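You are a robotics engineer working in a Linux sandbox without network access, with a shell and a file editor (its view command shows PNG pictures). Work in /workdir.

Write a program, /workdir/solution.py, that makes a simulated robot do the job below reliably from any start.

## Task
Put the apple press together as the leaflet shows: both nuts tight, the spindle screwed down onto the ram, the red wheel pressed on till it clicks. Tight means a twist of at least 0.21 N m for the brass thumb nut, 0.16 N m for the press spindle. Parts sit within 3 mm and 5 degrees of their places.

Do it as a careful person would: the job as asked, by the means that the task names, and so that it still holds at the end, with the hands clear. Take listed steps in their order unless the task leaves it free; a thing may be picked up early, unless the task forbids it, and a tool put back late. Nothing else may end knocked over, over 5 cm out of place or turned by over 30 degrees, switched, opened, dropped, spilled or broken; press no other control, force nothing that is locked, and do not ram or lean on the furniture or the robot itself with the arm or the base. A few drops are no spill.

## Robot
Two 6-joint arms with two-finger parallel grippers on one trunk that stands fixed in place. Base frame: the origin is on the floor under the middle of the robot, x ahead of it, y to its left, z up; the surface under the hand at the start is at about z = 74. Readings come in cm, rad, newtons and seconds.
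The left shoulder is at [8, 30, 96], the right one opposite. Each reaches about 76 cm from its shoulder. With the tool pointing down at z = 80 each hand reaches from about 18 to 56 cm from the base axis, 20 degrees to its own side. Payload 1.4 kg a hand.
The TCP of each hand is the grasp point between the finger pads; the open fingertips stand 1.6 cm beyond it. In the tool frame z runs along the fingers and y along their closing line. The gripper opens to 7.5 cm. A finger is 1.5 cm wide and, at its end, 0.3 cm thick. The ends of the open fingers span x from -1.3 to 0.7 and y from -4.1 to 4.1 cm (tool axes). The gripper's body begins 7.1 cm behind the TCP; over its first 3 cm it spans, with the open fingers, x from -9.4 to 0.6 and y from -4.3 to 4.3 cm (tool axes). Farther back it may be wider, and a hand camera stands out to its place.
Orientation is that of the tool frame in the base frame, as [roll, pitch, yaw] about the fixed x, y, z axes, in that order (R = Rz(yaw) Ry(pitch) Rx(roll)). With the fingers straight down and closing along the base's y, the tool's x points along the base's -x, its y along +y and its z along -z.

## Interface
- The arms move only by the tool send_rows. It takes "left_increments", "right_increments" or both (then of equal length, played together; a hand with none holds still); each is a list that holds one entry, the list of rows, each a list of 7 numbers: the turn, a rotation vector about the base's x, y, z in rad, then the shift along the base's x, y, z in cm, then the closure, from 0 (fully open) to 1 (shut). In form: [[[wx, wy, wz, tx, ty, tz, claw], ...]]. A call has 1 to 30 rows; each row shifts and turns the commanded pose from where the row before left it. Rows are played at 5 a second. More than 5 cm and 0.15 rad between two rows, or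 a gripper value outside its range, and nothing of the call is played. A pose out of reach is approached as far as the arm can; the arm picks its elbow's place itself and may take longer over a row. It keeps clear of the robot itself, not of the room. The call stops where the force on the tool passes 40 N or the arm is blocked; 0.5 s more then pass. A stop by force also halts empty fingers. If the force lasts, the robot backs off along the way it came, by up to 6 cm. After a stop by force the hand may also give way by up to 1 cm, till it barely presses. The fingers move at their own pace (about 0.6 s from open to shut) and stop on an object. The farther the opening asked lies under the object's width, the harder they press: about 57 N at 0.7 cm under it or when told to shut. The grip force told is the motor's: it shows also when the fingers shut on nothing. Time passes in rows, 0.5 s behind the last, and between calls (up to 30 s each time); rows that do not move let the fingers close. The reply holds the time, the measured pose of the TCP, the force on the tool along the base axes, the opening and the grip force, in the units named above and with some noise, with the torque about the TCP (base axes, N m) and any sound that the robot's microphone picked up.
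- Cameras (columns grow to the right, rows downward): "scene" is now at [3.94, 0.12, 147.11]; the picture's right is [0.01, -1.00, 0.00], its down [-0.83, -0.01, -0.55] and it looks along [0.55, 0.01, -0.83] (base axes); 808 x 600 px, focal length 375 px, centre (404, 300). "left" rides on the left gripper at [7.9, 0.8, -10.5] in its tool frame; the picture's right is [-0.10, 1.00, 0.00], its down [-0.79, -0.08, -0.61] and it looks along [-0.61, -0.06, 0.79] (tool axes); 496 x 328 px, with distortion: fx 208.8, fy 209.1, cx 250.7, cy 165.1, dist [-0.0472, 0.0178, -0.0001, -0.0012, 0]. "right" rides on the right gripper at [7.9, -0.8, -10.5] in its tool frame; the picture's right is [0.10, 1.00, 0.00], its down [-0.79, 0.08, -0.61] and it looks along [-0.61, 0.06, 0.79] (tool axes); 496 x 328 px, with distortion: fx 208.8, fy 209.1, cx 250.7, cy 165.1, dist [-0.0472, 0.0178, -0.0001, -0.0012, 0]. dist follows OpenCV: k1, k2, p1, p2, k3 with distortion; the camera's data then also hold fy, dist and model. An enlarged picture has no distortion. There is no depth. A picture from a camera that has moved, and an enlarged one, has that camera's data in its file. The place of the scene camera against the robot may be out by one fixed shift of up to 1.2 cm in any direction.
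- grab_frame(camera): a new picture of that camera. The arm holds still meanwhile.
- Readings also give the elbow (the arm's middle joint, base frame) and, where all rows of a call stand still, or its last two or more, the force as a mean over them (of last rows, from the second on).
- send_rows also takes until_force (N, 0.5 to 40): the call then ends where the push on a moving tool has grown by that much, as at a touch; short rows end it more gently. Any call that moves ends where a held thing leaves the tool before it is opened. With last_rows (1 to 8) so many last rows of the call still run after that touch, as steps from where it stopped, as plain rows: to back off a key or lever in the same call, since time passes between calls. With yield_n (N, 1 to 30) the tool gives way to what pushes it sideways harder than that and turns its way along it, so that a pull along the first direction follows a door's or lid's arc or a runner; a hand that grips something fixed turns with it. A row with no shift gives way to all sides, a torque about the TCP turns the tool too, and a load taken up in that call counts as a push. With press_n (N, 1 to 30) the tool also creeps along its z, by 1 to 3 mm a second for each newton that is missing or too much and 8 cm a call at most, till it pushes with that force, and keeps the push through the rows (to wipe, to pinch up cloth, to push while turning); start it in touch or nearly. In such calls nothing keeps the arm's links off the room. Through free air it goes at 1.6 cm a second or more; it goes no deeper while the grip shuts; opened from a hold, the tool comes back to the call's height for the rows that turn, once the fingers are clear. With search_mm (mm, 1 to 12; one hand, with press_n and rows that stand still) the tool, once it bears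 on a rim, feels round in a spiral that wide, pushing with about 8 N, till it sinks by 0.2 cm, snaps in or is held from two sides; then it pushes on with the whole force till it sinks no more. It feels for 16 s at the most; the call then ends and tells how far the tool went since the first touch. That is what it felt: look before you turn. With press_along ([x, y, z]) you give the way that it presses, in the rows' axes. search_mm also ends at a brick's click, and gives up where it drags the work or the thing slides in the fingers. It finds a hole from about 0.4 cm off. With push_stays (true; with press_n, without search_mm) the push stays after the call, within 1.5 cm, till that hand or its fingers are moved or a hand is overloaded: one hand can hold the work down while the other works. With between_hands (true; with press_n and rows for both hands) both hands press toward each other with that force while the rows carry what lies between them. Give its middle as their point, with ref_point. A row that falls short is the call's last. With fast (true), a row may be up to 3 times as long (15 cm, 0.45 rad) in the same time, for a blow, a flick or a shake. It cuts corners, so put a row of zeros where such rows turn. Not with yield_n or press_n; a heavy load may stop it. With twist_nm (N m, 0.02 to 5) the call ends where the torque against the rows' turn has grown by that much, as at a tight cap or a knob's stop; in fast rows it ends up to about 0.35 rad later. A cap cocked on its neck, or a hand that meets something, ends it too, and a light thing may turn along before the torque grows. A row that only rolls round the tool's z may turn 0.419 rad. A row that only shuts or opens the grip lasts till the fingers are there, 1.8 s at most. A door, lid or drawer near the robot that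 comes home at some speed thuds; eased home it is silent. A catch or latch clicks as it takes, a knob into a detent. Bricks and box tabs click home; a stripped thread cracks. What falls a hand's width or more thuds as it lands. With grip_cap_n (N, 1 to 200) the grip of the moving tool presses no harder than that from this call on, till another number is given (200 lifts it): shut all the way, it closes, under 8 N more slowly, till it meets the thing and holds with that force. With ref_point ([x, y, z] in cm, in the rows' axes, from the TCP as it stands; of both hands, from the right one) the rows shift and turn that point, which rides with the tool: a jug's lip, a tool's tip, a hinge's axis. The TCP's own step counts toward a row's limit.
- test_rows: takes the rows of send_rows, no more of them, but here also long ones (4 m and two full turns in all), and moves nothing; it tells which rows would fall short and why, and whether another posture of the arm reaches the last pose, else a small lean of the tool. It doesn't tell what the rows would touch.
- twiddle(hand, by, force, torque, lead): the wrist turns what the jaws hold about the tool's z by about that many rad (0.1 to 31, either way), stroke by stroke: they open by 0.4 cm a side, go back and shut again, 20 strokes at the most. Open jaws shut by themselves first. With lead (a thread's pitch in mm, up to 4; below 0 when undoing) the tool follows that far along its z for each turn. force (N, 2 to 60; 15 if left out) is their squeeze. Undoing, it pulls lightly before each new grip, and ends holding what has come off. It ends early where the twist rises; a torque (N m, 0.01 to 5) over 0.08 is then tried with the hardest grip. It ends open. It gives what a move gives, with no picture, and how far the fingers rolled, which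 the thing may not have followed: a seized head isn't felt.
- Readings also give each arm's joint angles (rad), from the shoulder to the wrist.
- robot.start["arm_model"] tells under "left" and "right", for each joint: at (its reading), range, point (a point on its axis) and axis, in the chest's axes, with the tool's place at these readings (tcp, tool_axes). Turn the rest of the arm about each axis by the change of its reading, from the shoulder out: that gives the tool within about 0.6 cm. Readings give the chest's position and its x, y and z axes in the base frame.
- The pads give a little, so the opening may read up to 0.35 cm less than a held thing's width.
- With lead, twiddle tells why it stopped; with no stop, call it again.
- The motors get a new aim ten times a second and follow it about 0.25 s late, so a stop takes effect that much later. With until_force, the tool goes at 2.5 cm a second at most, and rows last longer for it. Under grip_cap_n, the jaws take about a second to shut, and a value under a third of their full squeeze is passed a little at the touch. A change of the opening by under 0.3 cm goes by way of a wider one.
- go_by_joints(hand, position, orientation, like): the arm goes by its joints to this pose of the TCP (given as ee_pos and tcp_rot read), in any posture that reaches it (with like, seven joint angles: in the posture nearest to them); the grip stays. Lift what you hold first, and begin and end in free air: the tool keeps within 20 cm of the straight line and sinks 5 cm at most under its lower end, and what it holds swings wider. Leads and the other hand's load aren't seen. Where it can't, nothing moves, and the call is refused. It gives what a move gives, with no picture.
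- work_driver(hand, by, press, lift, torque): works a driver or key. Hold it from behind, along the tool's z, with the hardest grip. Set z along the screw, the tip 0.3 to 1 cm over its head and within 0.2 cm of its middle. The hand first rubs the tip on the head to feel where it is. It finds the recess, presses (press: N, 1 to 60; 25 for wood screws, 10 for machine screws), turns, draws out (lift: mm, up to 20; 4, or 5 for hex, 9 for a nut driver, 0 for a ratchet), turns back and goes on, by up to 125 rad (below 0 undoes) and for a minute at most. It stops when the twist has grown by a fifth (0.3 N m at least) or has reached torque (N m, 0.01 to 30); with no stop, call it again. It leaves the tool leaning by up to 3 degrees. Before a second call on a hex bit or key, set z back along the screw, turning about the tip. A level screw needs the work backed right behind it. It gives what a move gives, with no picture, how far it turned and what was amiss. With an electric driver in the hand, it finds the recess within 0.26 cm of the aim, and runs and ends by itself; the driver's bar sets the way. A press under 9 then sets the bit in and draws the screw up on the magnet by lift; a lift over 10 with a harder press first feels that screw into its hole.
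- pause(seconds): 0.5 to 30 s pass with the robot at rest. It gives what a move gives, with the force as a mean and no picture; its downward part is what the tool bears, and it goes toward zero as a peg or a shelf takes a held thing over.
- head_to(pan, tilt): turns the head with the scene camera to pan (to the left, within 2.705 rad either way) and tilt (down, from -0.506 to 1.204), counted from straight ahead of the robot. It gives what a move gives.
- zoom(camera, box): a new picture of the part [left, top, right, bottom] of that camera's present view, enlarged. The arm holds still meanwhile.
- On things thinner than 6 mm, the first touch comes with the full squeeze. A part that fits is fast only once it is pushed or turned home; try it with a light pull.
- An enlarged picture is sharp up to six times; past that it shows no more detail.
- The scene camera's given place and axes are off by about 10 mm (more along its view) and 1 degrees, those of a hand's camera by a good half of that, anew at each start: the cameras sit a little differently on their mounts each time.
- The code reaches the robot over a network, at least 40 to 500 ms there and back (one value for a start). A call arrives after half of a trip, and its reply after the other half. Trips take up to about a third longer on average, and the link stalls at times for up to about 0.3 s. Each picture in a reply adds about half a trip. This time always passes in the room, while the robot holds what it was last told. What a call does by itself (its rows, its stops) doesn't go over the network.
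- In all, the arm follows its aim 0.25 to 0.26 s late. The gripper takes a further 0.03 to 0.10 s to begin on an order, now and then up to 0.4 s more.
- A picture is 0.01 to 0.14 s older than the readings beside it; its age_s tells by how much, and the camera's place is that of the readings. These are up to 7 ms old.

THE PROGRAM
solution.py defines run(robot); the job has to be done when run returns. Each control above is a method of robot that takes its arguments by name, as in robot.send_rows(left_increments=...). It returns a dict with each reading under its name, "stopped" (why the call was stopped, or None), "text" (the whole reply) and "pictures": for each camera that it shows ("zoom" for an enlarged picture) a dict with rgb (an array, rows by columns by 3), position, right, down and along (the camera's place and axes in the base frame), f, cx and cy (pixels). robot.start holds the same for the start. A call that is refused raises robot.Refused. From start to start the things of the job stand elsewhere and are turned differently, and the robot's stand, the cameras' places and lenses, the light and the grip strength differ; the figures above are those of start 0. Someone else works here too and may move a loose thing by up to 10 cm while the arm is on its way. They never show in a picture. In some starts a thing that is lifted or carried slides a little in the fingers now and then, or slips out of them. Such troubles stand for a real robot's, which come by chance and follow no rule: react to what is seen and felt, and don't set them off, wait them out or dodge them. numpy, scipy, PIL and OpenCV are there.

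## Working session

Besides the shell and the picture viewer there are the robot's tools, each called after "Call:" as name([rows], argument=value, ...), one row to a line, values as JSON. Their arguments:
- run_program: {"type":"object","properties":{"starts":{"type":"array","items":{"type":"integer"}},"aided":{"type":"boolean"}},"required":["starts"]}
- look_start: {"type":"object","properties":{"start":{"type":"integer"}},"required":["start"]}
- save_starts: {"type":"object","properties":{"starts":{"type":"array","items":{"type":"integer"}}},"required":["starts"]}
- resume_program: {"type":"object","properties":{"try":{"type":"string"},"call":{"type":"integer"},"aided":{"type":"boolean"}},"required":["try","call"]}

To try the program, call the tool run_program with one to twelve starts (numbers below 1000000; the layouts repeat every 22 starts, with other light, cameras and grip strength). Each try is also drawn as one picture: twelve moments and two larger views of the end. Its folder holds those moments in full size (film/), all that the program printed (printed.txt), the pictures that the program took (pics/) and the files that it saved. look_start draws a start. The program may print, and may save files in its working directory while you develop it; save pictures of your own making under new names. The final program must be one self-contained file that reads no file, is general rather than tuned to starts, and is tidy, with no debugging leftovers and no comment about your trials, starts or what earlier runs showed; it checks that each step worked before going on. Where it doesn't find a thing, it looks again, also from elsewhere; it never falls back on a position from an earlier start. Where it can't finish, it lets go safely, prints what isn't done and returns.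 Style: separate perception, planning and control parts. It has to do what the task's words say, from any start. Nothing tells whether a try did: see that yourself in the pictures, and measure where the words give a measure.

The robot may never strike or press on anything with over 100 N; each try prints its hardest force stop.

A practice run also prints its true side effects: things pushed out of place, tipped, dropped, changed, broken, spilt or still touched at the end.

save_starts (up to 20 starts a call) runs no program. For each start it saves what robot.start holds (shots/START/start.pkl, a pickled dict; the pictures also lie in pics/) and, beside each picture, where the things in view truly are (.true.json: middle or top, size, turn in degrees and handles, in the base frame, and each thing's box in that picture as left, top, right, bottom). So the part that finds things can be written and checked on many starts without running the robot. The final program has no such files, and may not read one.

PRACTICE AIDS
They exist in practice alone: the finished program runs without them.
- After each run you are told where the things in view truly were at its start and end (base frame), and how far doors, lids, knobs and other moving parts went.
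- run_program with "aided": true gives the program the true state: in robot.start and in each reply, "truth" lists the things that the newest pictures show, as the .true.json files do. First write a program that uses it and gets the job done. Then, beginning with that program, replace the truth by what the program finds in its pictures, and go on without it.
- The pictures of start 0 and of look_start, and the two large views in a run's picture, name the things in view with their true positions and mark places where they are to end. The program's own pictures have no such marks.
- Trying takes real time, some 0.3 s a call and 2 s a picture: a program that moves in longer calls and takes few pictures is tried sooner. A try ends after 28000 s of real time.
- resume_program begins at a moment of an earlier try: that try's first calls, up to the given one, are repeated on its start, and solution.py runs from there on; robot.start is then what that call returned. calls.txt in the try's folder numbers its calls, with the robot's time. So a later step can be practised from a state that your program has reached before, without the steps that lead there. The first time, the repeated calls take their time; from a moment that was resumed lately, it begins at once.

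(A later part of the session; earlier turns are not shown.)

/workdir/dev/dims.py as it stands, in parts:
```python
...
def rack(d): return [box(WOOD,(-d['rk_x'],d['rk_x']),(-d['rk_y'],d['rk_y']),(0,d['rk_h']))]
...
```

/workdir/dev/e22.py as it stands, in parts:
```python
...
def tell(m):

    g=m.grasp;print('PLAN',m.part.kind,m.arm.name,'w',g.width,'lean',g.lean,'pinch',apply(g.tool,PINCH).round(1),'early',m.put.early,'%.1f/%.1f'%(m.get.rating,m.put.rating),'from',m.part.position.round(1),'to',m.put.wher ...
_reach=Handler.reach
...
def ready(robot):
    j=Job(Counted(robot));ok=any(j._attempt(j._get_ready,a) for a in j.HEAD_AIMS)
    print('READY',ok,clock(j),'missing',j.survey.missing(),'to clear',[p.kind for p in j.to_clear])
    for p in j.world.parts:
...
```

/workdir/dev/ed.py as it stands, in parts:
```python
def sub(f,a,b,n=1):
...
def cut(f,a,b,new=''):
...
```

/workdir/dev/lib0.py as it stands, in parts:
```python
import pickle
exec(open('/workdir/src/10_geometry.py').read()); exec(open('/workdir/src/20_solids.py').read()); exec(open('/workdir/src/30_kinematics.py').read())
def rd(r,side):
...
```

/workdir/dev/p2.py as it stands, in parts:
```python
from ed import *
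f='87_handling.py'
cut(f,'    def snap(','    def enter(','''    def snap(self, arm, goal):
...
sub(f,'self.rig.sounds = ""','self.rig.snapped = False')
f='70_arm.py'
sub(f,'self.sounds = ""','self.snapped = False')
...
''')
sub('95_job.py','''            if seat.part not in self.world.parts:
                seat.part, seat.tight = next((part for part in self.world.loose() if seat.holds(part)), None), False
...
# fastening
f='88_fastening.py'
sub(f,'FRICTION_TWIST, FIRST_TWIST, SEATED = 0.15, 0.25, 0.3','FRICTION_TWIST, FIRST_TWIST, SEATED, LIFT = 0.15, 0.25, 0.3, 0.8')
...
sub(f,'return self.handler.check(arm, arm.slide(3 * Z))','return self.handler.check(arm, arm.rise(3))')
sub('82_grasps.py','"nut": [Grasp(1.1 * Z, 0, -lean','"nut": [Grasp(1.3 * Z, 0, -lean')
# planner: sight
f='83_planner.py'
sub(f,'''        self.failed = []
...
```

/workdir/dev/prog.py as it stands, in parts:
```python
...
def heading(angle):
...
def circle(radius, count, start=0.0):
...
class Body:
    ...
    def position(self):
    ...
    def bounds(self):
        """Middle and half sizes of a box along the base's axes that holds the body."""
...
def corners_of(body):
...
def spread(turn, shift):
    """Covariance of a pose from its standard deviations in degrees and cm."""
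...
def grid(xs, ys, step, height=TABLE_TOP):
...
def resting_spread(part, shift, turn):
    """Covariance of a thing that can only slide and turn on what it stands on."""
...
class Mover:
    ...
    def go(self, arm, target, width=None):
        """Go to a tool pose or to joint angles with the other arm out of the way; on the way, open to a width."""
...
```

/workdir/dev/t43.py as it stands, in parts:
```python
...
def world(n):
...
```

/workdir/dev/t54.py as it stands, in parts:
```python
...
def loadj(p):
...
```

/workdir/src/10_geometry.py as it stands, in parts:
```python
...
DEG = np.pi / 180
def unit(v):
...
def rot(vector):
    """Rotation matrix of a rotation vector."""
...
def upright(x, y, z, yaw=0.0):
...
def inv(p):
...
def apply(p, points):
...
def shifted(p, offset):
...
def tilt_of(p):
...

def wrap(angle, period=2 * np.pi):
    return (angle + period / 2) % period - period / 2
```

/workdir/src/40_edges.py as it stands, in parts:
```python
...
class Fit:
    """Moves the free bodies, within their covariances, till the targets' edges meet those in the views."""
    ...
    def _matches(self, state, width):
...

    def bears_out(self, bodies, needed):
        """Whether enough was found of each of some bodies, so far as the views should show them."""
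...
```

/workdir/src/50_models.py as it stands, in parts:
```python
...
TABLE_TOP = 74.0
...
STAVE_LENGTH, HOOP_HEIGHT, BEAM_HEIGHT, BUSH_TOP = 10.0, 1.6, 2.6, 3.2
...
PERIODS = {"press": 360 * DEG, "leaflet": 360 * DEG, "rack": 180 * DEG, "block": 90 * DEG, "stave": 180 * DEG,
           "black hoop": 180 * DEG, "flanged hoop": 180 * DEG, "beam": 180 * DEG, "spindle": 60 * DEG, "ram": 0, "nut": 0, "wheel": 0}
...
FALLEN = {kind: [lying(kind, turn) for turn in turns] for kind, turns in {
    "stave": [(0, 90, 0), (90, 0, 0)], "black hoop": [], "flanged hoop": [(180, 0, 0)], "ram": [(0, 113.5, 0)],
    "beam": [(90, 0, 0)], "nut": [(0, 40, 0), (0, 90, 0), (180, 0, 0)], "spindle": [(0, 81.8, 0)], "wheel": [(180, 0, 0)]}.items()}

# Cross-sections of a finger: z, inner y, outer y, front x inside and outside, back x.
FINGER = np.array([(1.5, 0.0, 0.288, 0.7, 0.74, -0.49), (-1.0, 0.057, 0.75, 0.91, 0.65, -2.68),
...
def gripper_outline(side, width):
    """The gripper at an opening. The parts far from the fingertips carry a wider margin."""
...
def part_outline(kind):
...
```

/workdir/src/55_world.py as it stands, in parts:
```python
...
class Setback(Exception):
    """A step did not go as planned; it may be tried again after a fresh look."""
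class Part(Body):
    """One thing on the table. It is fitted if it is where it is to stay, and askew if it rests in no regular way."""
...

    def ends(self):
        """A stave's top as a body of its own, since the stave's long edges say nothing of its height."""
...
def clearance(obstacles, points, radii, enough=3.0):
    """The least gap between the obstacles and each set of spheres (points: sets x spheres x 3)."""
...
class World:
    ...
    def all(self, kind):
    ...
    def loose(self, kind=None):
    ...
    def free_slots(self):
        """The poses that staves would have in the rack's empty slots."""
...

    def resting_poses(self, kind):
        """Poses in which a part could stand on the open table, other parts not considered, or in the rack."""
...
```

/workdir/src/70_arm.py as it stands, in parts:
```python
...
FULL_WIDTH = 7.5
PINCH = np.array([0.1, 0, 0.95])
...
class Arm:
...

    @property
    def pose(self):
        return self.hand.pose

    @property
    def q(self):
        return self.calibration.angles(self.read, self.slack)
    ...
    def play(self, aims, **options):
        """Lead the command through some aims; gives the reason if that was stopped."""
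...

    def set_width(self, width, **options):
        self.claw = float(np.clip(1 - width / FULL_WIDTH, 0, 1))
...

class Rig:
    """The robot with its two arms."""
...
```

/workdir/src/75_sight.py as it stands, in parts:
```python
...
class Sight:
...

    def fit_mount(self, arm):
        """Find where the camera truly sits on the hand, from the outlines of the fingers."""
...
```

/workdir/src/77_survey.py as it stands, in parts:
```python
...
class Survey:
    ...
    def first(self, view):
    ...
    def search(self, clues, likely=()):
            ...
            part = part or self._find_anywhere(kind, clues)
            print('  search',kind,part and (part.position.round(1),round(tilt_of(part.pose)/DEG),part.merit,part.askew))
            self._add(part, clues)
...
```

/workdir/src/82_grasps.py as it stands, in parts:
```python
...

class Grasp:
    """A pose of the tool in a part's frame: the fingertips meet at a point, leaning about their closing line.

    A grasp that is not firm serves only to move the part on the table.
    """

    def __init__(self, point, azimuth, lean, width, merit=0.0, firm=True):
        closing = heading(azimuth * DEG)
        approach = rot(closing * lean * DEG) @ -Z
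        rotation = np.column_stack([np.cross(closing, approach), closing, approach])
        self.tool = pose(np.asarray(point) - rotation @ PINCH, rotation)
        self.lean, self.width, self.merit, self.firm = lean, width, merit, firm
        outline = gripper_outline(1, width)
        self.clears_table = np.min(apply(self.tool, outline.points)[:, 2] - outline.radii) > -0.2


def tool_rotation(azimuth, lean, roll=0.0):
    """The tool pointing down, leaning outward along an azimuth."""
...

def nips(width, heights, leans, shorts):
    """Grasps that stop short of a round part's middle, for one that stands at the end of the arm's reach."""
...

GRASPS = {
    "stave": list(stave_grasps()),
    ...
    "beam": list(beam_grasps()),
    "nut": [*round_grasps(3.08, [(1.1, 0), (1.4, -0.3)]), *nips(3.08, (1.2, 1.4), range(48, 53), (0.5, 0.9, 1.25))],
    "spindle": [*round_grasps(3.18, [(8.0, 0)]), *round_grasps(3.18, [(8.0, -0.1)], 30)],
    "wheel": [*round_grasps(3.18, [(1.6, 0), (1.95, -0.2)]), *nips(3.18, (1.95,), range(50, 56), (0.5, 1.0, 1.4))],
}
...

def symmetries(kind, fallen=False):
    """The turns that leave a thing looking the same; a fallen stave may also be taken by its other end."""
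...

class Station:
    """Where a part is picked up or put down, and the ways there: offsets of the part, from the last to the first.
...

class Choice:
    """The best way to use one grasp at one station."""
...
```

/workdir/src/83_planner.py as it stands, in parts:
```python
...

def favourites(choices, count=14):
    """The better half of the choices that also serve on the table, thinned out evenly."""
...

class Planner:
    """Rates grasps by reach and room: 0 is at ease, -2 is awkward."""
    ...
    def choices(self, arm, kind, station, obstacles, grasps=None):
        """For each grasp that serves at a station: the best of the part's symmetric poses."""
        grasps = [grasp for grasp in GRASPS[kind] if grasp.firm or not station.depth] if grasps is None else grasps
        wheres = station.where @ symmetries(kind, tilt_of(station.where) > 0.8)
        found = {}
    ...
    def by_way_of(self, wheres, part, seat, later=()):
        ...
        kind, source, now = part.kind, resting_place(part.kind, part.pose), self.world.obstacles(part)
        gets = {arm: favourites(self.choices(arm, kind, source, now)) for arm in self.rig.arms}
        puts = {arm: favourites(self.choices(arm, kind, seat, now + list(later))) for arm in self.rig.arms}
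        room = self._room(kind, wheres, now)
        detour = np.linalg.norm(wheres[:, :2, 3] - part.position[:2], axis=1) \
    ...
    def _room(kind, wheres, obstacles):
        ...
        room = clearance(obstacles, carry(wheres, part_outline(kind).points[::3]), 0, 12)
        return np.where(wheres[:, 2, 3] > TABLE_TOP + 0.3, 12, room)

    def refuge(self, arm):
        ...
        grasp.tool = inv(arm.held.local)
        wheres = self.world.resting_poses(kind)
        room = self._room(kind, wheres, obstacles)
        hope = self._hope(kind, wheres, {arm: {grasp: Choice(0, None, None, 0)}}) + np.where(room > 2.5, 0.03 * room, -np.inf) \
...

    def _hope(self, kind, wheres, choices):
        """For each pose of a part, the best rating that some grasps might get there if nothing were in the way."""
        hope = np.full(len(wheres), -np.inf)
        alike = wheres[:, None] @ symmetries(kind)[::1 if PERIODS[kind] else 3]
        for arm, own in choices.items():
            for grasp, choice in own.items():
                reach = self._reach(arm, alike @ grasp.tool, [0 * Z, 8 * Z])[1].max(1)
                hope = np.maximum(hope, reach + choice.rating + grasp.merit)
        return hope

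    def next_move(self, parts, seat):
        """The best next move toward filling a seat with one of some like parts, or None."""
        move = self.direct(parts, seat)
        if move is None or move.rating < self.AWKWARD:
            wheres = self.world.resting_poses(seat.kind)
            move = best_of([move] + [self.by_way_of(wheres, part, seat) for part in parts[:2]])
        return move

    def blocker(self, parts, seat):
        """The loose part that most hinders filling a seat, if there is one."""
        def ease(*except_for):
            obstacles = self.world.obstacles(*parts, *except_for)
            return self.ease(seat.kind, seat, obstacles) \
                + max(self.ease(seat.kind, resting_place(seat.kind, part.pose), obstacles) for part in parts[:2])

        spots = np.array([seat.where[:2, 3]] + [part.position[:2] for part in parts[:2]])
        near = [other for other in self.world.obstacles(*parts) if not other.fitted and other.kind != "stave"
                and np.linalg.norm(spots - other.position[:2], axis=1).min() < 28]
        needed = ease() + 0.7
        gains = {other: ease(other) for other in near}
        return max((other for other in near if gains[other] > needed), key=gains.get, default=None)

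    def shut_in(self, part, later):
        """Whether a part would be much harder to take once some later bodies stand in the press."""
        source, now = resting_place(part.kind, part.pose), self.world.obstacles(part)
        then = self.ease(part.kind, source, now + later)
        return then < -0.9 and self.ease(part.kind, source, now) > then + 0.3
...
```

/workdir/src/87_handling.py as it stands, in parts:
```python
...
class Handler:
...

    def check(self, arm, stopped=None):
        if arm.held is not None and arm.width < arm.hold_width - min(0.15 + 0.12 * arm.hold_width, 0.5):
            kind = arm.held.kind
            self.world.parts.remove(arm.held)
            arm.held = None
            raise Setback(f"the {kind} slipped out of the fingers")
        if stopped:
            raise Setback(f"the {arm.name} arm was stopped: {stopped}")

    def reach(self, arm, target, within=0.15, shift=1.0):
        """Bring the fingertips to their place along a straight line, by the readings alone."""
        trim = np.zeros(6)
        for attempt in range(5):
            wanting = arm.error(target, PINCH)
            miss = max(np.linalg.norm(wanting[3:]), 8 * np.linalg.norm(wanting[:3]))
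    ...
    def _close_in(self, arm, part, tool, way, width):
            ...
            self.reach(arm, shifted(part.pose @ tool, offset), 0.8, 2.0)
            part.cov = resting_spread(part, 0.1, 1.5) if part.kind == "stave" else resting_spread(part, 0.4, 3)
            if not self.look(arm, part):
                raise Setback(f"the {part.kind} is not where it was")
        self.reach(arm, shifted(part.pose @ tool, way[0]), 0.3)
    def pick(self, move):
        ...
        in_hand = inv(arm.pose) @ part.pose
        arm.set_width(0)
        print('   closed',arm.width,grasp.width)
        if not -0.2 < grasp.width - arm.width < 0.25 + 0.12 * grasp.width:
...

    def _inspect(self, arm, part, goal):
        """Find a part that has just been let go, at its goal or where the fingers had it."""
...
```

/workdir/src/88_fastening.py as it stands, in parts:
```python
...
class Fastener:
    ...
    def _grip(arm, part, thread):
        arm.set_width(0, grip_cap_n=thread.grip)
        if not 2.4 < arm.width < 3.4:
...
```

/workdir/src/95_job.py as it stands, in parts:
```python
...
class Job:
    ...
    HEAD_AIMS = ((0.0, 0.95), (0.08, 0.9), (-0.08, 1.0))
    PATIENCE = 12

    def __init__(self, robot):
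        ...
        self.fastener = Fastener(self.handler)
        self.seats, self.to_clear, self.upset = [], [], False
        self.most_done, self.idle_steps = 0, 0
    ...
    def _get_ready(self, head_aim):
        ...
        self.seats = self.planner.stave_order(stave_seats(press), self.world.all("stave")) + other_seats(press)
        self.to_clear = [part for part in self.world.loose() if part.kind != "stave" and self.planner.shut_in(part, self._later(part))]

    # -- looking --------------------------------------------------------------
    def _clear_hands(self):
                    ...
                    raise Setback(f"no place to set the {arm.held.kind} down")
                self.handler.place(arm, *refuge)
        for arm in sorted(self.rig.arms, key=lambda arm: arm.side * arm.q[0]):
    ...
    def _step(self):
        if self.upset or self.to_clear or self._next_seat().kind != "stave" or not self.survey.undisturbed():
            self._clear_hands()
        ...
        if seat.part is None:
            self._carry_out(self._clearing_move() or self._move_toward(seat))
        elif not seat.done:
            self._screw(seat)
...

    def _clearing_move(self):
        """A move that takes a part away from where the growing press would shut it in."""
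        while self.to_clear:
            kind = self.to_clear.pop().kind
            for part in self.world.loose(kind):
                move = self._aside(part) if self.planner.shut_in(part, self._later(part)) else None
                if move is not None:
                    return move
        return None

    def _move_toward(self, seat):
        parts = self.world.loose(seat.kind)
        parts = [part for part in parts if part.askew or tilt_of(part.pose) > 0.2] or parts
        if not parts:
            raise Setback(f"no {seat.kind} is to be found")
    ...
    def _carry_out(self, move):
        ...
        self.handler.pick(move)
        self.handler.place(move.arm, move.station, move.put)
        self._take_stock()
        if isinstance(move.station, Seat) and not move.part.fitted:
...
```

```bash
cd /workdir/dev; cat ed.py; cat > p1.py <<'EOF'
from ed import *
# evidence + judge
sub('40_edges.py','''    def bears_out(self, bodies, needed):''','''    def evidence(self):
        """How much the edges speak for the fit: each one that is met closely counts for it, each other against it."""
        return np.sum(np.log((self._matches(self.state, self.noise)[1].max(1) + 0.03) / 0.2)) if any(self.expected.values()) else 0.0

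    def bears_out(self, bodies, needed):''')
sub('75_sight.py','''    def fit_mount(self, arm):''','''    def lies_otherwise(self, part, view):
        """Try each way in which a small round part can rest; if another fits clearly better, the part is set so."""
        bodies, middle = [body for body in self.bodies() if body is not part], part.bounds()[0]
        trials = [Part(part.kind, part.pose)] + [Part(part.kind, upright(*middle[:2], TABLE_TOP, yaw * DEG) @ rest)
                                                 for rest in rests_of(part.kind) for yaw in range(0, 360, 360 if is_level(rest) else 30)]
        evidence = []
        for trial in trials:
            trial.cov = spread((1, 1, 12), (0.5, 0.5, 0.1))
            evidence.append(Fit([view], [trial], bodies + [trial], [trial], passes=2).evidence())
        best = trials[np.argmax(evidence)]
        print('   rests',part.kind,round(tilt_of(part.pose)/DEG),round(tilt_of(best.pose)/DEG),'%.0f %.0f'%(evidence[0],max(evidence)))
        if max(evidence) < max(evidence[0] + 8, 25) or best.pose[:3, 2] @ part.pose[:3, 2] > np.cos(15 * DEG):
            return False
        part.local, part.askew = best.pose, not is_level(best.pose)
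        return True

    def fit_mount(self, arm):''')
sub('10_geometry.py','''def wrap(''','''def is_level(p):
    """Whether a pose is upright or upside down."""
    return abs(p[2, 2]) > 0.98


def wrap(''')
sub('50_models.py','''# Cross-sections of a finger''','''
def rests_of(kind):
    """All the ways in which a thing can rest on a table, upright first."""
    return [np.eye(4), *FALLEN[kind]]


# Cross-sections of a finger''')
sub('55_world.py','''    def ends(self):''','''    @property
    def tumbles(self):
        """Whether this is a part on the table that may have turned over without looking much different from afar."""
        return self.kind == "nut" and self.position[2] < TABLE_TOP + 2

    def ends(self):''')
sub('77_survey.py','''            print('  search',kind''','''            if part is not None and part.tumbles:
                self.sight.lies_otherwise(part, self.sight.head_view(corners_of(part)))
            print('  search',kind''')
cut('55_world.py','    def resting_poses(self, kind):',None,'''    def on_floor(self, spots, radius):
        """Whether discs round some spots lie on the table."""
        rims = (spots[:, None] * (1, 1, 0) + circle(radius, 12) + TABLE_TOP * Z).reshape(-1, 3)
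        return (KDTree(self.floor).query(rims)[0] < 1).reshape(len(spots), -1).all(1)

    def resting_poses(self, kind, rest=np.eye(4)):
        """Poses in which a part could rest in some way on the open table, other parts not considered, or in the rack."""
        spots = grid((24, 68), (-60, 60), 4.0 if is_level(rest) else 6.0)
        spots = spots[self.on_floor(spots, np.linalg.norm(apply(rest, part_outline(kind).points)[:, :2], axis=1).max() + 1.5)]
        period = PERIODS[kind] if is_level(rest) else 360 * DEG
        poses = [upright(*spot, yaw) @ rest for spot in spots for yaw in np.arange(0, max(period - DEG, DEG), 30 * DEG)]
        return np.array(poses + (self.free_slots() if kind == "stave" and is_level(rest) else []))
''')
# grasps
cut('82_grasps.py','class Grasp:','def tool_rotation','''class Grasp:
    """A pose of the tool in a part's frame: the fingertips meet at a point, leaning about their closing line."""

    def __init__(self, point, azimuth, lean, width, merit=0.0):
        closing = heading(azimuth * DEG)
        approach = rot(closing * lean * DEG) @ -Z
        rotation = np.column_stack([np.cross(closing, approach), closing, approach])
        self.tool = pose(np.asarray(point) - rotation @ PINCH, rotation)
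        self.lean, self.width, self.merit = lean, width, merit

    def clears_table(self, wheres):
        """Whether the gripper stays above the table with the part in one of some poses."""
        outline = gripper_outline(1, self.width)
        return np.max(np.min(carry(wheres @ self.tool, outline.points)[..., 2] - outline.radii, 1)) > TABLE_TOP - 0.2


''')
cut('82_grasps.py','def nips(','GRASPS = {','''def turning_over_grasps(width, heights):
    for height, lean in itertools.product(heights, [*range(24, 141, 4), *range(-140, -80, 4)]):
        yield Grasp((0, 0, height), 0, lean, width, -0.6)


''')
sub('82_grasps.py',"*nips(3.08, (1.2, 1.4), range(48, 53), (0.5, 0.9, 1.25))]","*turning_over_grasps(3.08, (0.9,))]")
sub('82_grasps.py',"[*round_grasps(3.18, [(1.6, 0), (1.95, -0.2)]), *nips(3.18, (1.95,), range(50, 56), (0.5, 1.0, 1.4))]","list(round_grasps(3.18, [(1.6, 0), (1.95, -0.2)]))")
sub('82_grasps.py','''def turning_over_grasps(width, heights):
    for height, lean in itertools.product(heights, [*range(24, 141, 4), *range(-140, -80, 4)]):''','''def turning_over_grasps(width, height):
    for lean in [*range(24, 141, 4), *range(-140, -80, 4)]:''')
sub('82_grasps.py',"turning_over_grasps(3.08, (0.9,))","turning_over_grasps(3.08, 0.9)")
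cut('82_grasps.py','def symmetries(','class Station','''def symmetries(kind, where, step=10 * DEG):
    """The turns that leave a thing in some pose looking the same; a fallen stave may also be taken by its other end."""
    turns = np.array([upright(0, 0, 0, yaw) for yaw in np.arange(0, 359 * DEG, PERIODS[kind] or step)])
    fallen = kind == "stave" and tilt_of(where) > 0.8
    return np.vstack([turns, pose(STAVE_LENGTH * Z, rot(X * np.pi)) @ turns]) if fallen else turns


''')
sub('82_grasps.py','''class Choice:''','''class Stroke(Station):
    """Where a stave, held upright with its foot near the table, begins to rake a low round part along a bearing."""

    FOOT_HEIGHTS = {"nut": 0.55, "wheel": 1.35}
    BEHIND, GAP, LIFT = 2.1, 0.8, 3.0

    def __init__(self, part, bearing, length):
        self.part, self.shift, self.push = part, length * heading(bearing), (length + self.GAP) * heading(bearing)
        start = np.append(part.position[:2], TABLE_TOP + self.FOOT_HEIGHTS[part.kind]) - (self.BEHIND + self.GAP) * heading(bearing)
        way = [self.push / 2, self.push, self.push + self.LIFT * Z, self.LIFT * Z]
        super().__init__("stave", upright(*start, bearing), [way], 0.0)

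    def is_clear(self, obstacles):
        """Whether the stave and the part that it pushes meet nothing."""
        shares = np.linspace(0, 1, 6)
        stave = np.array([shifted(self.where, share * self.push) for share in shares])
        part = np.array([shifted(self.part.pose, share * self.shift) for share in shares])
        return clearance(obstacles, carry(stave, part_outline("stave").points), 0).min() > 0.3 \\
            and clearance(obstacles, carry(part, part_outline(self.part.kind).points), 0)[1:].min() > 0.2


class Choice:''')
# planner
cut('83_planner.py','def favourites(','class Planner','''def favourites(choices, wheres, count=14):
    """The better half of the choices that also serve on the table in one of some poses, thinned out evenly."""
    ranked = sorted((grasp for grasp in choices if grasp.clears_table(wheres)), key=lambda grasp: -choices[grasp].rating - grasp.merit)
    ranked = ranked[:max(count, len(ranked) // 2)]
    return {grasp: choices[grasp] for grasp in ranked[::max(len(ranked) // count, 1)]}


''')
sub('83_planner.py',"[grasp for grasp in GRASPS[kind] if grasp.firm or not station.depth] if","GRASPS[kind] if")
sub('83_planner.py',"symmetries(kind, tilt_of(station.where) > 0.8)","symmetries(kind, station.where)")
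sub('83_planner.py','''        gets = {arm: favourites(self.choices(arm, kind, source, now)) for arm in self.rig.arms}
        puts = {arm: favourites(self.choices(arm, kind, seat, now + list(later))) for arm in self.rig.arms}
''','''        sample = wheres[0] @ symmetries(kind, wheres[0], 90 * DEG)
        gets = {arm: favourites(self.choices(arm, kind, source, now), sample) for arm in self.rig.arms}
        puts = {arm: favourites(self.choices(arm, kind, seat, now + list(later)), sample) for arm in self.rig.arms}
''')
sub('83_planner.py',"np.where(wheres[:, 2, 3] > TABLE_TOP + 0.3, 12, room)","np.where((wheres[:, 2, 3] > TABLE_TOP + 0.3) & (wheres[:, 2, 2] > 0.99), 12, room)")
cut('83_planner.py','        wheres = self.world.resting_poses(kind)\n        room = self._room(kind, wheres, obstacles)','    def _hope','''        for wheres in (self.world.resting_poses(kind, rest) for rest in rests_of(kind)):
            room = self._room(kind, wheres, obstacles)
            hope = self._hope(kind, wheres, {arm: {grasp: Choice(0, None, None, 0)}}) + np.where(room > 2.5, 0.03 * room, -np.inf) \\
                - 0.004 * np.linalg.norm(wheres[:, :2, 3] - arm.pose[:2, 3], axis=1)
            for k in [k for k in np.argsort(-hope)[:60] if np.isfinite(hope[k])]:
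                station = resting_place(kind, wheres[k])
                for choice in self.choices(arm, kind, station, obstacles, [grasp]).values():
                    return station, choice
        return None

''')
sub('83_planner.py','''        alike = wheres[:, None] @ symmetries(kind)[::1 if PERIODS[kind] else 3]
        for arm, own in choices.items():
            for grasp, choice in own.items():
                reach = self._reach(arm, alike @ grasp.tool, [0 * Z, 8 * Z])[1].max(1)
                hope = np.maximum(hope, reach + choice.rating + grasp.merit)
''','''        turns = symmetries(kind, wheres[0], (30 if is_level(wheres[0]) else 90) * DEG)
        for arm, own in choices.items():
            for grasp, choice in own.items():
                usable = turns[[grasp.clears_table(wheres[:1] @ turn) for turn in turns]]
                if len(usable):
                    reach = self._reach(arm, wheres[:, None] @ usable @ grasp.tool, [0 * Z, 8 * Z])[1].max(1)
                    hope = np.maximum(hope, reach + choice.rating + grasp.merit)
''')
cut('83_planner.py','    def next_move(','    def blocker','''    def next_move(self, parts, seat):
        """The best next move toward a seat with one of some like parts, or None. A fallen one may first be laid otherwise."""
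        kind, move = seat.kind, self.direct(parts, seat)
        if move is None or move.rating < self.AWKWARD:
            move = best_of([move] + [self.by_way_of(self.world.resting_poses(kind), part, seat) for part in parts[:2]])
        if move is None and tilt_of(parts[0].pose) > 0.2:
            move = best_of(self.by_way_of(self.world.resting_poses(kind, rest), parts[0], seat)
                           for rest in FALLEN[kind] if abs(rest[2, 2]) < 0.5)
        return move

    def rake(self, part):
        """If a low part cannot well be taken where it is: the best next move toward raking it out with a stave, or None."""
        obstacles, staves = self.world.obstacles(part), self.world.loose("stave")
        fixed = [body for body in obstacles if body.fitted]
        if part.kind not in Stroke.FOOT_HEIGHTS or not staves or self.ease(part.kind, resting_place(part.kind, part.pose), fixed) > -1.4:
            return None
        ratings = {}
        for stroke in [Stroke(part, bearing * DEG, length) for bearing in range(0, 360, 15) for length in (5, 8)]:
            end = shifted(part.pose, stroke.shift)
            if stroke.is_clear(obstacles) and self.world.on_floor(end[None, :3, 3], 3)[0]:
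                then = self.ease(part.kind, resting_place(part.kind, end), fixed)
                if then > -1.0:
                    ratings[stroke] = then + self.ease("stave", stroke, obstacles) - 0.02 * np.linalg.norm(stroke.shift)
        return self.next_move(staves, max(ratings, key=ratings.get)) if ratings else None

''')
# handling
cut('87_handling.py','    def check(self','    def reach(','''    def check(self, arm, stopped=None):
        """Make sure that the fingers still hold what they held, and that the last move was not stopped."""
        part = arm.held
        if part is not None and arm.width < arm.hold_width - min(0.15 + 0.12 * arm.hold_width, 0.5):
            if arm.width > 0.15:
                arm.hold_width = arm.width
                raise Setback(f"the {part.kind} is slipping in the fingers")
            self.world.parts.remove(part)
            arm.held = None
            raise Setback(f"the {part.kind} slipped out of the fingers")
        if stopped:
            raise Setback(f"the {arm.name} arm was stopped: {stopped}")

''')
sub('87_handling.py','''            part.cov = resting_spread(part, 0.1, 1.5) if part.kind == "stave" else resting_spread(part, 0.4, 3)
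            if not self.look(arm, part):
''','''            if part.tumbles and self.sight.lies_otherwise(part, self.sight.hand_view(arm, corners_of(part), 2.5)):
                raise Setback(f"the {part.kind} lies otherwise than it seemed")
            part.cov = resting_spread(part, 0.1, 1.5) if part.kind == "stave" else resting_spread(part, 0.4, 3)
            if not self.look(arm, part):
                self.world.parts.remove(part)
''')
sub('87_handling.py','''        arm.set_width(0)
        print''','''        arm.shut(grasp.width)
        print''')
sub('87_handling.py','''    def _inspect(self''','''    def put_away(self, arm, station, put):
        """Set the held part down after a setback; if the cameras do not find it in the hand, open just above its place."""
        try:
            self.place(arm, station, put)
        except Unseen:
            part = arm.held
            self.bring(arm, shifted(put.where, 0.4 * Z))
            self.release(arm, 5)
            self.world.parts.remove(part)

    def rake(self, arm, stroke, put):
        """Push a low part along the table with the held stave."""
        above = shifted(put.where, stroke.LIFT * Z)
        self.mover.go(arm, above @ inv(arm.held.local))
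        self.bring(arm, above, 0.5)
        self.watch(arm, put.where)
        self.bring(arm, above, 0.3)
        self.bring(arm, put.where, 0.25, 0.7)
        self.check(arm, arm.slide_to(shifted(put.where, stroke.push) @ inv(arm.held.local), 0.5))
        stroke.part.local = shifted(stroke.part.pose, stroke.shift)
        self.check(arm, arm.slide(stroke.LIFT * Z - 0.5 * unit(stroke.push)))

    def _inspect(self''')
sub('88_fastening.py',"arm.set_width(0, grip_cap_n=thread.grip)","arm.shut(3.1, grip_cap_n=thread.grip)")
cut('70_arm.py','    def set_width(','class Rig','''    def set_width(self, width, at_most=FULL_WIDTH, **options):
        """Move the fingers; where they are late, give them a little more time."""
        self.claw = float(np.clip(1 - width / FULL_WIDTH, 0, 1))
        for rows in (1, 4):
            self.rig.play({self: [[0] * 6 + [self.claw]] * rows}, **options)
            if width - 0.3 < self.width < at_most + 0.2:
                return

    def shut(self, width, **options):
        """Shut the fingers on something of about a width."""
        self.set_width(0, width, **options)


''')
# job
sub('95_job.py',"self.seats, self.to_clear, self.upset = [], [], False","self.seats, self.upset, self.stirred = [], False, False\n        self.at_hand, self.clearings = set(), 0")
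sub('95_job.py',"PATIENCE = 12","PATIENCE, CLEARINGS = 12, 14")
sub('95_job.py','''        self.to_clear = [part for part in self.world.loose() if part.kind != "stave" and self.planner.shut_in(part, self._later(part))]
''','')
sub('95_job.py',"self.handler.place(arm, *refuge)","self.handler.put_away(arm, *refuge)")
sub('95_job.py',"if self.upset or self.to_clear or self._next_seat()","if self.upset or self.stirred or self._next_seat()")
sub('95_job.py','''            self._carry_out(self._clearing_move() or self._move_toward(seat))
''','''            clearing = self._clearing_move()
            self.stirred = clearing is not None
            self._carry_out(clearing or self._move_toward(seat))
''')
cut('95_job.py','    def _clearing_move','    def _move_toward','''    def _clearing_move(self):
        """A move that brings a part within reach, or away from where the growing press would shut it in."""
        for part in self.world.loose():
            if part.kind != "stave" and part not in self.at_hand and self.clearings < self.CLEARINGS:
                move = self.planner.rake(part)
                if move is None and self.planner.shut_in(part, self._later(part)):
                    move = self._aside(part)
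                if move is not None:
                    self.clearings, self.idle_steps = self.clearings + 1, 0
                    return move
                self.at_hand.add(part)
        return None

''')
sub('95_job.py','''        self.handler.place(move.arm, move.station, move.put)
''','''        if isinstance(move.station, Stroke):
            self.handler.rake(move.arm, move.station, move.put)
            self.handler.place(move.arm, move.source, move.get)
        else:
            self.handler.place(move.arm, move.station, move.put)
''')
EOF
python3 p1.py && cd .. && python3 build.py && sed -i "s/,'to clear',\[p.kind for p in j.to_clear\]//" dev/e22.py && sed -i "s/'seat' if isinstance(m.station,Seat) else 'table'/'seat' if isinstance(m.station,Seat) else 'rake' if isinstance(m.station,Stroke) else 'table'/" dev/e22.py && grep -n "set_width" src/*.py
```

```text
def sub(f,a,b,n=1):
    s=open('/workdir/src/'+f).read();assert s.count(a)>=1,(f,a);open('/workdir/src/'+f,'w').write(s.replace(a,b) if n==0 else s.replace(a,b,n))
def cut(f,a,b,new=''):
    s=open('/workdir/src/'+f).read();i=s.index(a);j=s.index(b,i) if b else len(s);open('/workdir/src/'+f,'w').write(s[:i]+new+s[j:])
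src/70_arm.py:211:    def set_width(self, width, at_most=FULL_WIDTH, **options):
src/70_arm.py:221:        self.set_width(0, width, **options)
src/85_moves.py:110:                arm.set_width(3.0)
src/87_handling.py:95:            arm.set_width(grasp.width + move.source.room)
src/87_handling.py:117:        arm.set_width(arm.grasp.width + max(rooms, default=0.45))
src/88_fastening.py:58:                arm.set_width(width, grip_cap_n=200)
```

```bash
cd /workdir/dev; cat > t73.py <<'EOF'
from t54 import *
def prep(j):
    j.planner.eye=np.array([4,0,147.]);j.at_hand=set();j.clearings=0;j.stirred=False;return j
if __name__=='__main__':
  for run in ('048_start4/s01.pkl','048_start13/s01.pkl','047_start3/s01.pkl','047_start1/s01.pkl','046_start6/ready.pkl'):
    j=prep(loadj(run));W=j.world
    if 'start6' in run:
        ns=W.all('nut');print([n.position for n in ns],W.one('spindle') and W.one('spindle').position)
        for n in ns[1:]: W.parts.remove(n)
        W.parts.append(Part('nut',upright(61.5,-6.7,74)))
        if W.one('spindle'): W.parts.remove(W.one('spindle'))
    for k in range(4):
        t=time.time();m=j._clearing_move();print(run,'%.1fs'%(time.time()-t))
        if not m: break
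        tell(m)
        if isinstance(m.station,Stroke): s=m.station;print('   push',s.part.kind,s.part.position,s.shift);s.part.local=shifted(s.part.pose,s.shift)
        else: m.part.local=m.put.where
EOF
python3 t73.py
```

```text
048_start4/s01.pkl 5.4s
PLAN stave right w 2.4 lean -70 pinch [0.  0.  8.2] early 0.0 -0.3/-0.1 from [33.6 21.1 74.6] to [ 76.3 -13.6  74.6] rake
   push nut [ 73.53 -14.38  74.  ] [-4.83 -1.29  0.  ]
048_start4/s01.pkl 0.4s
048_start13/s01.pkl 4.6s
PLAN stave right w 2.4 lean -70 pinch [0.  0.  8.2] early 0.0 -0.3/-0.3 from [34.6 20.8 74.6] to [ 79.4 -30.1  74.6] rake
   push nut [ 76.54 -30.14  74.  ] [-5.  0.  0.]
048_start13/s01.pkl 2.4s
047_start3/s01.pkl 5.3s
PLAN stave right w 2.4 lean -70 pinch [0.  0.  8.2] early 0.0 -0.3/-0.0 from [34.4 10.9 74.6] to [ 78.  -49.   75.4] rake
   push wheel [ 75.24 -48.2   74.  ] [-4.83  1.29  0.  ]
047_start3/s01.pkl 3.0s
047_start1/s01.pkl 5.0s
[array([35.95, -9.31, 74.  ]), array([62.19, -7.34, 75.7 ])] [ 55.81 -15.86  74.  ]
046_start6/ready.pkl 7.5s
PLAN stave right w 1.0 lean -50 pinch [0.  0.  8.9] early 0.0 -0.0/-0.3 from [33.5 14.7 74.6] to [61.5 -3.8 74.6] rake
   push nut [61.5 -6.7 74. ] [-0. -8.  0.]
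046_start6/ready.pkl 0.8s
```

```bash
cd /workdir/dev; cat > t74.py <<'EOF'
from t73 import *
j=prep(loadj(sys.argv[1] if len(sys.argv)>1 else '048_start8/s22.pkl'));W=j.world;seat=j._next_seat();p=W.loose('nut')[0]
for xy in ((57,-30),(35,-45),(68,-40)):
  for k,yaw in ((3,0),(2,0),(2,90),(2,200),(1,0),(1,90),(1,180)):
    p.local=upright(*xy,74,yaw*DEG)@rests_of('nut')[k];out=[]
    for step in range(4):
        t=time.time();m=j.planner.next_move([p],seat)
        if m is None: out.append('NONE %.0fs'%(time.time()-t));break
        out.append('%s %d %.1f/%.1f -> (%.0f,%.0f) t%.0f %.0fs'%(m.arm.name[0],m.grasp.lean,m.get.rating,m.put.rating,*m.put.where[:2,3],tilt_of(m.put.where)/DEG,time.time()-t))
        if m.station is seat: break
        p.local=m.put.where
    print(xy,k,yaw,' | '.join(out),flush=True)
EOF
timeout 550 python3 t74.py
```

```text
(57, -30) 3 0 r 132 -0.8/-0.3 -> (42,-17) t90 4s | r -58 -0.2/-0.1 -> (60,7) t0 1s
(57, -30) 2 0 r -104 -0.1/-0.7 -> (60,7) t0 0s
(57, -30) 2 90 r -79 -0.4/-0.1 -> (60,7) t0 1s
(57, -30) 2 200 r 40 -0.6/-0.7 -> (40,-20) t0 4s | l -46 -0.2/-0.1 -> (60,7) t0 1s
(57, -30) 1 0 r -58 -0.2/-0.1 -> (60,7) t0 1s
(57, -30) 1 90 r -58 -0.3/-0.1 -> (60,7) t0 1s
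(57, -30) 1 180 r 8 -0.2/-0.2 -> (40,-20) t0 9s | l -46 -0.2/-0.1 -> (60,7) t0 1s
(35, -45) 3 0 r 132 -0.8/-0.3 -> (42,-17) t90 4s | r -58 -0.2/-0.1 -> (60,7) t0 1s
(35, -45) 2 0 r -70 -0.2/-0.1 -> (60,7) t0 1s
(35, -45) 2 90 r -58 -0.3/-0.1 -> (60,7) t0 1s
(35, -45) 2 200 r -58 -0.8/-0.1 -> (60,7) t0 1s
(35, -45) 1 0 r -58 -0.2/-0.1 -> (60,7) t0 1s
(35, -45) 1 90 r -55 -0.6/-0.2 -> (60,7) t0 1s
(35, -45) 1 180 r -1 -0.2/-0.2 -> (40,-20) t0 11s | l -46 -0.2/-0.1 -> (60,7) t0 1s
(68, -40) 3 0 r 132 -0.8/-0.3 -> (42,-17) t90 4s | r -58 -0.2/-0.1 -> (60,7) t0 1s
(68, -40) 2 0 r -132 -0.2/-0.2 -> (41,-18) t90 5s | r -73 -0.2/-0.1 -> (60,7) t0 1s
(68, -40) 2 90 NONE 2s
(68, -40) 2 200 r 40 -0.2/-0.7 -> (40,-20) t0 4s | l -46 -0.2/-0.1 -> (60,7) t0 1s
(68, -40) 1 0 r -79 -0.2/-0.1 -> (60,7) t0 0s
(68, -40) 1 90 r -58 -1.2/-0.1 -> (60,7) t0 1s
(68, -40) 1 180 r -1 -0.2/-0.2 -> (40,-20) t0 10s | l -46 -0.2/-0.1 -> (60,7) t0 1s
```

```bash
cd /workdir; ls; wc -l src/*.py; cat solution.py; ls dev | head -150
```

```text
__pycache__
build.py
dev
mont.py
ov.py
pics
runs
shots
sm.sh
solution.py
src
start0
v
    87 src/10_geometry.py
   175 src/20_solids.py
    81 src/30_kinematics.py
   301 src/40_edges.py
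   174 src/50_models.py
   118 src/55_world.py
   159 src/57_search.py
    90 src/60_calibration.py
   252 src/70_arm.py
    95 src/75_sight.py
   164 src/77_survey.py
   117 src/80_routes.py
   154 src/82_grasps.py
   239 src/83_planner.py
    63 src/84_seats.py
   113 src/85_moves.py
   302 src/87_handling.py
    94 src/88_fastening.py
   188 src/95_job.py
  2966 total
import sys; sys.path.insert(0,'/workdir/dev'); from e30 import run
__pycache__
cam0.pkl
cam1.pkl
data.py
dims.py
e1.py
e10.py
e11.py
e12.py
e13.py
e14.py
e15.py
e16.py
e17.py
e18.py
e19.py
e2.py
e20.py
e21.py
e22.py
e23.py
e3.py
e30.py
e4.py
e5.py
e6.py
e7.py
e8.py
e9.py
ed.py
grip.pkl
harness.py
lib0.py
p1.py
p2.py
pan_000.jpg
photos0.pkl
photos1.pkl
prog.py
t1.py
t10.py
t11.py
t12.py
t13.py
t14.py
t15.py
t16.py
t17.py
t2.py
t20.py
t21.py
t22.py
t23.py
t3.py
t30.py
t31.py
t4.py
t40.py
t41.py
t42.py
t43.py
t44.py
t45.py
t46.py
t47.py
t5.py
t50.py
t51.py
t52.py
t53.py
t54.py
t55.py
t56.py
t57.py
t58.py
t59.py
t6.py
t60.py
t61.py
t62.py
t63.py
t64.py
t65.py
t66.py
t7.py
t70.py
t71.py
t72.py
t73.py
t74.py
t8.py
t9.py
world0.pkl
world1.pkl
world10.pkl
world11.pkl
world12.pkl
world13.pkl
world14.pkl
world15.pkl
world16.pkl
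world17.pkl
world18.pkl
world19.pkl
world2.pkl
world3.pkl
world4.pkl
world5.pkl
world6.pkl
world7.pkl
world8.pkl
world9.pkl
zp.py
```

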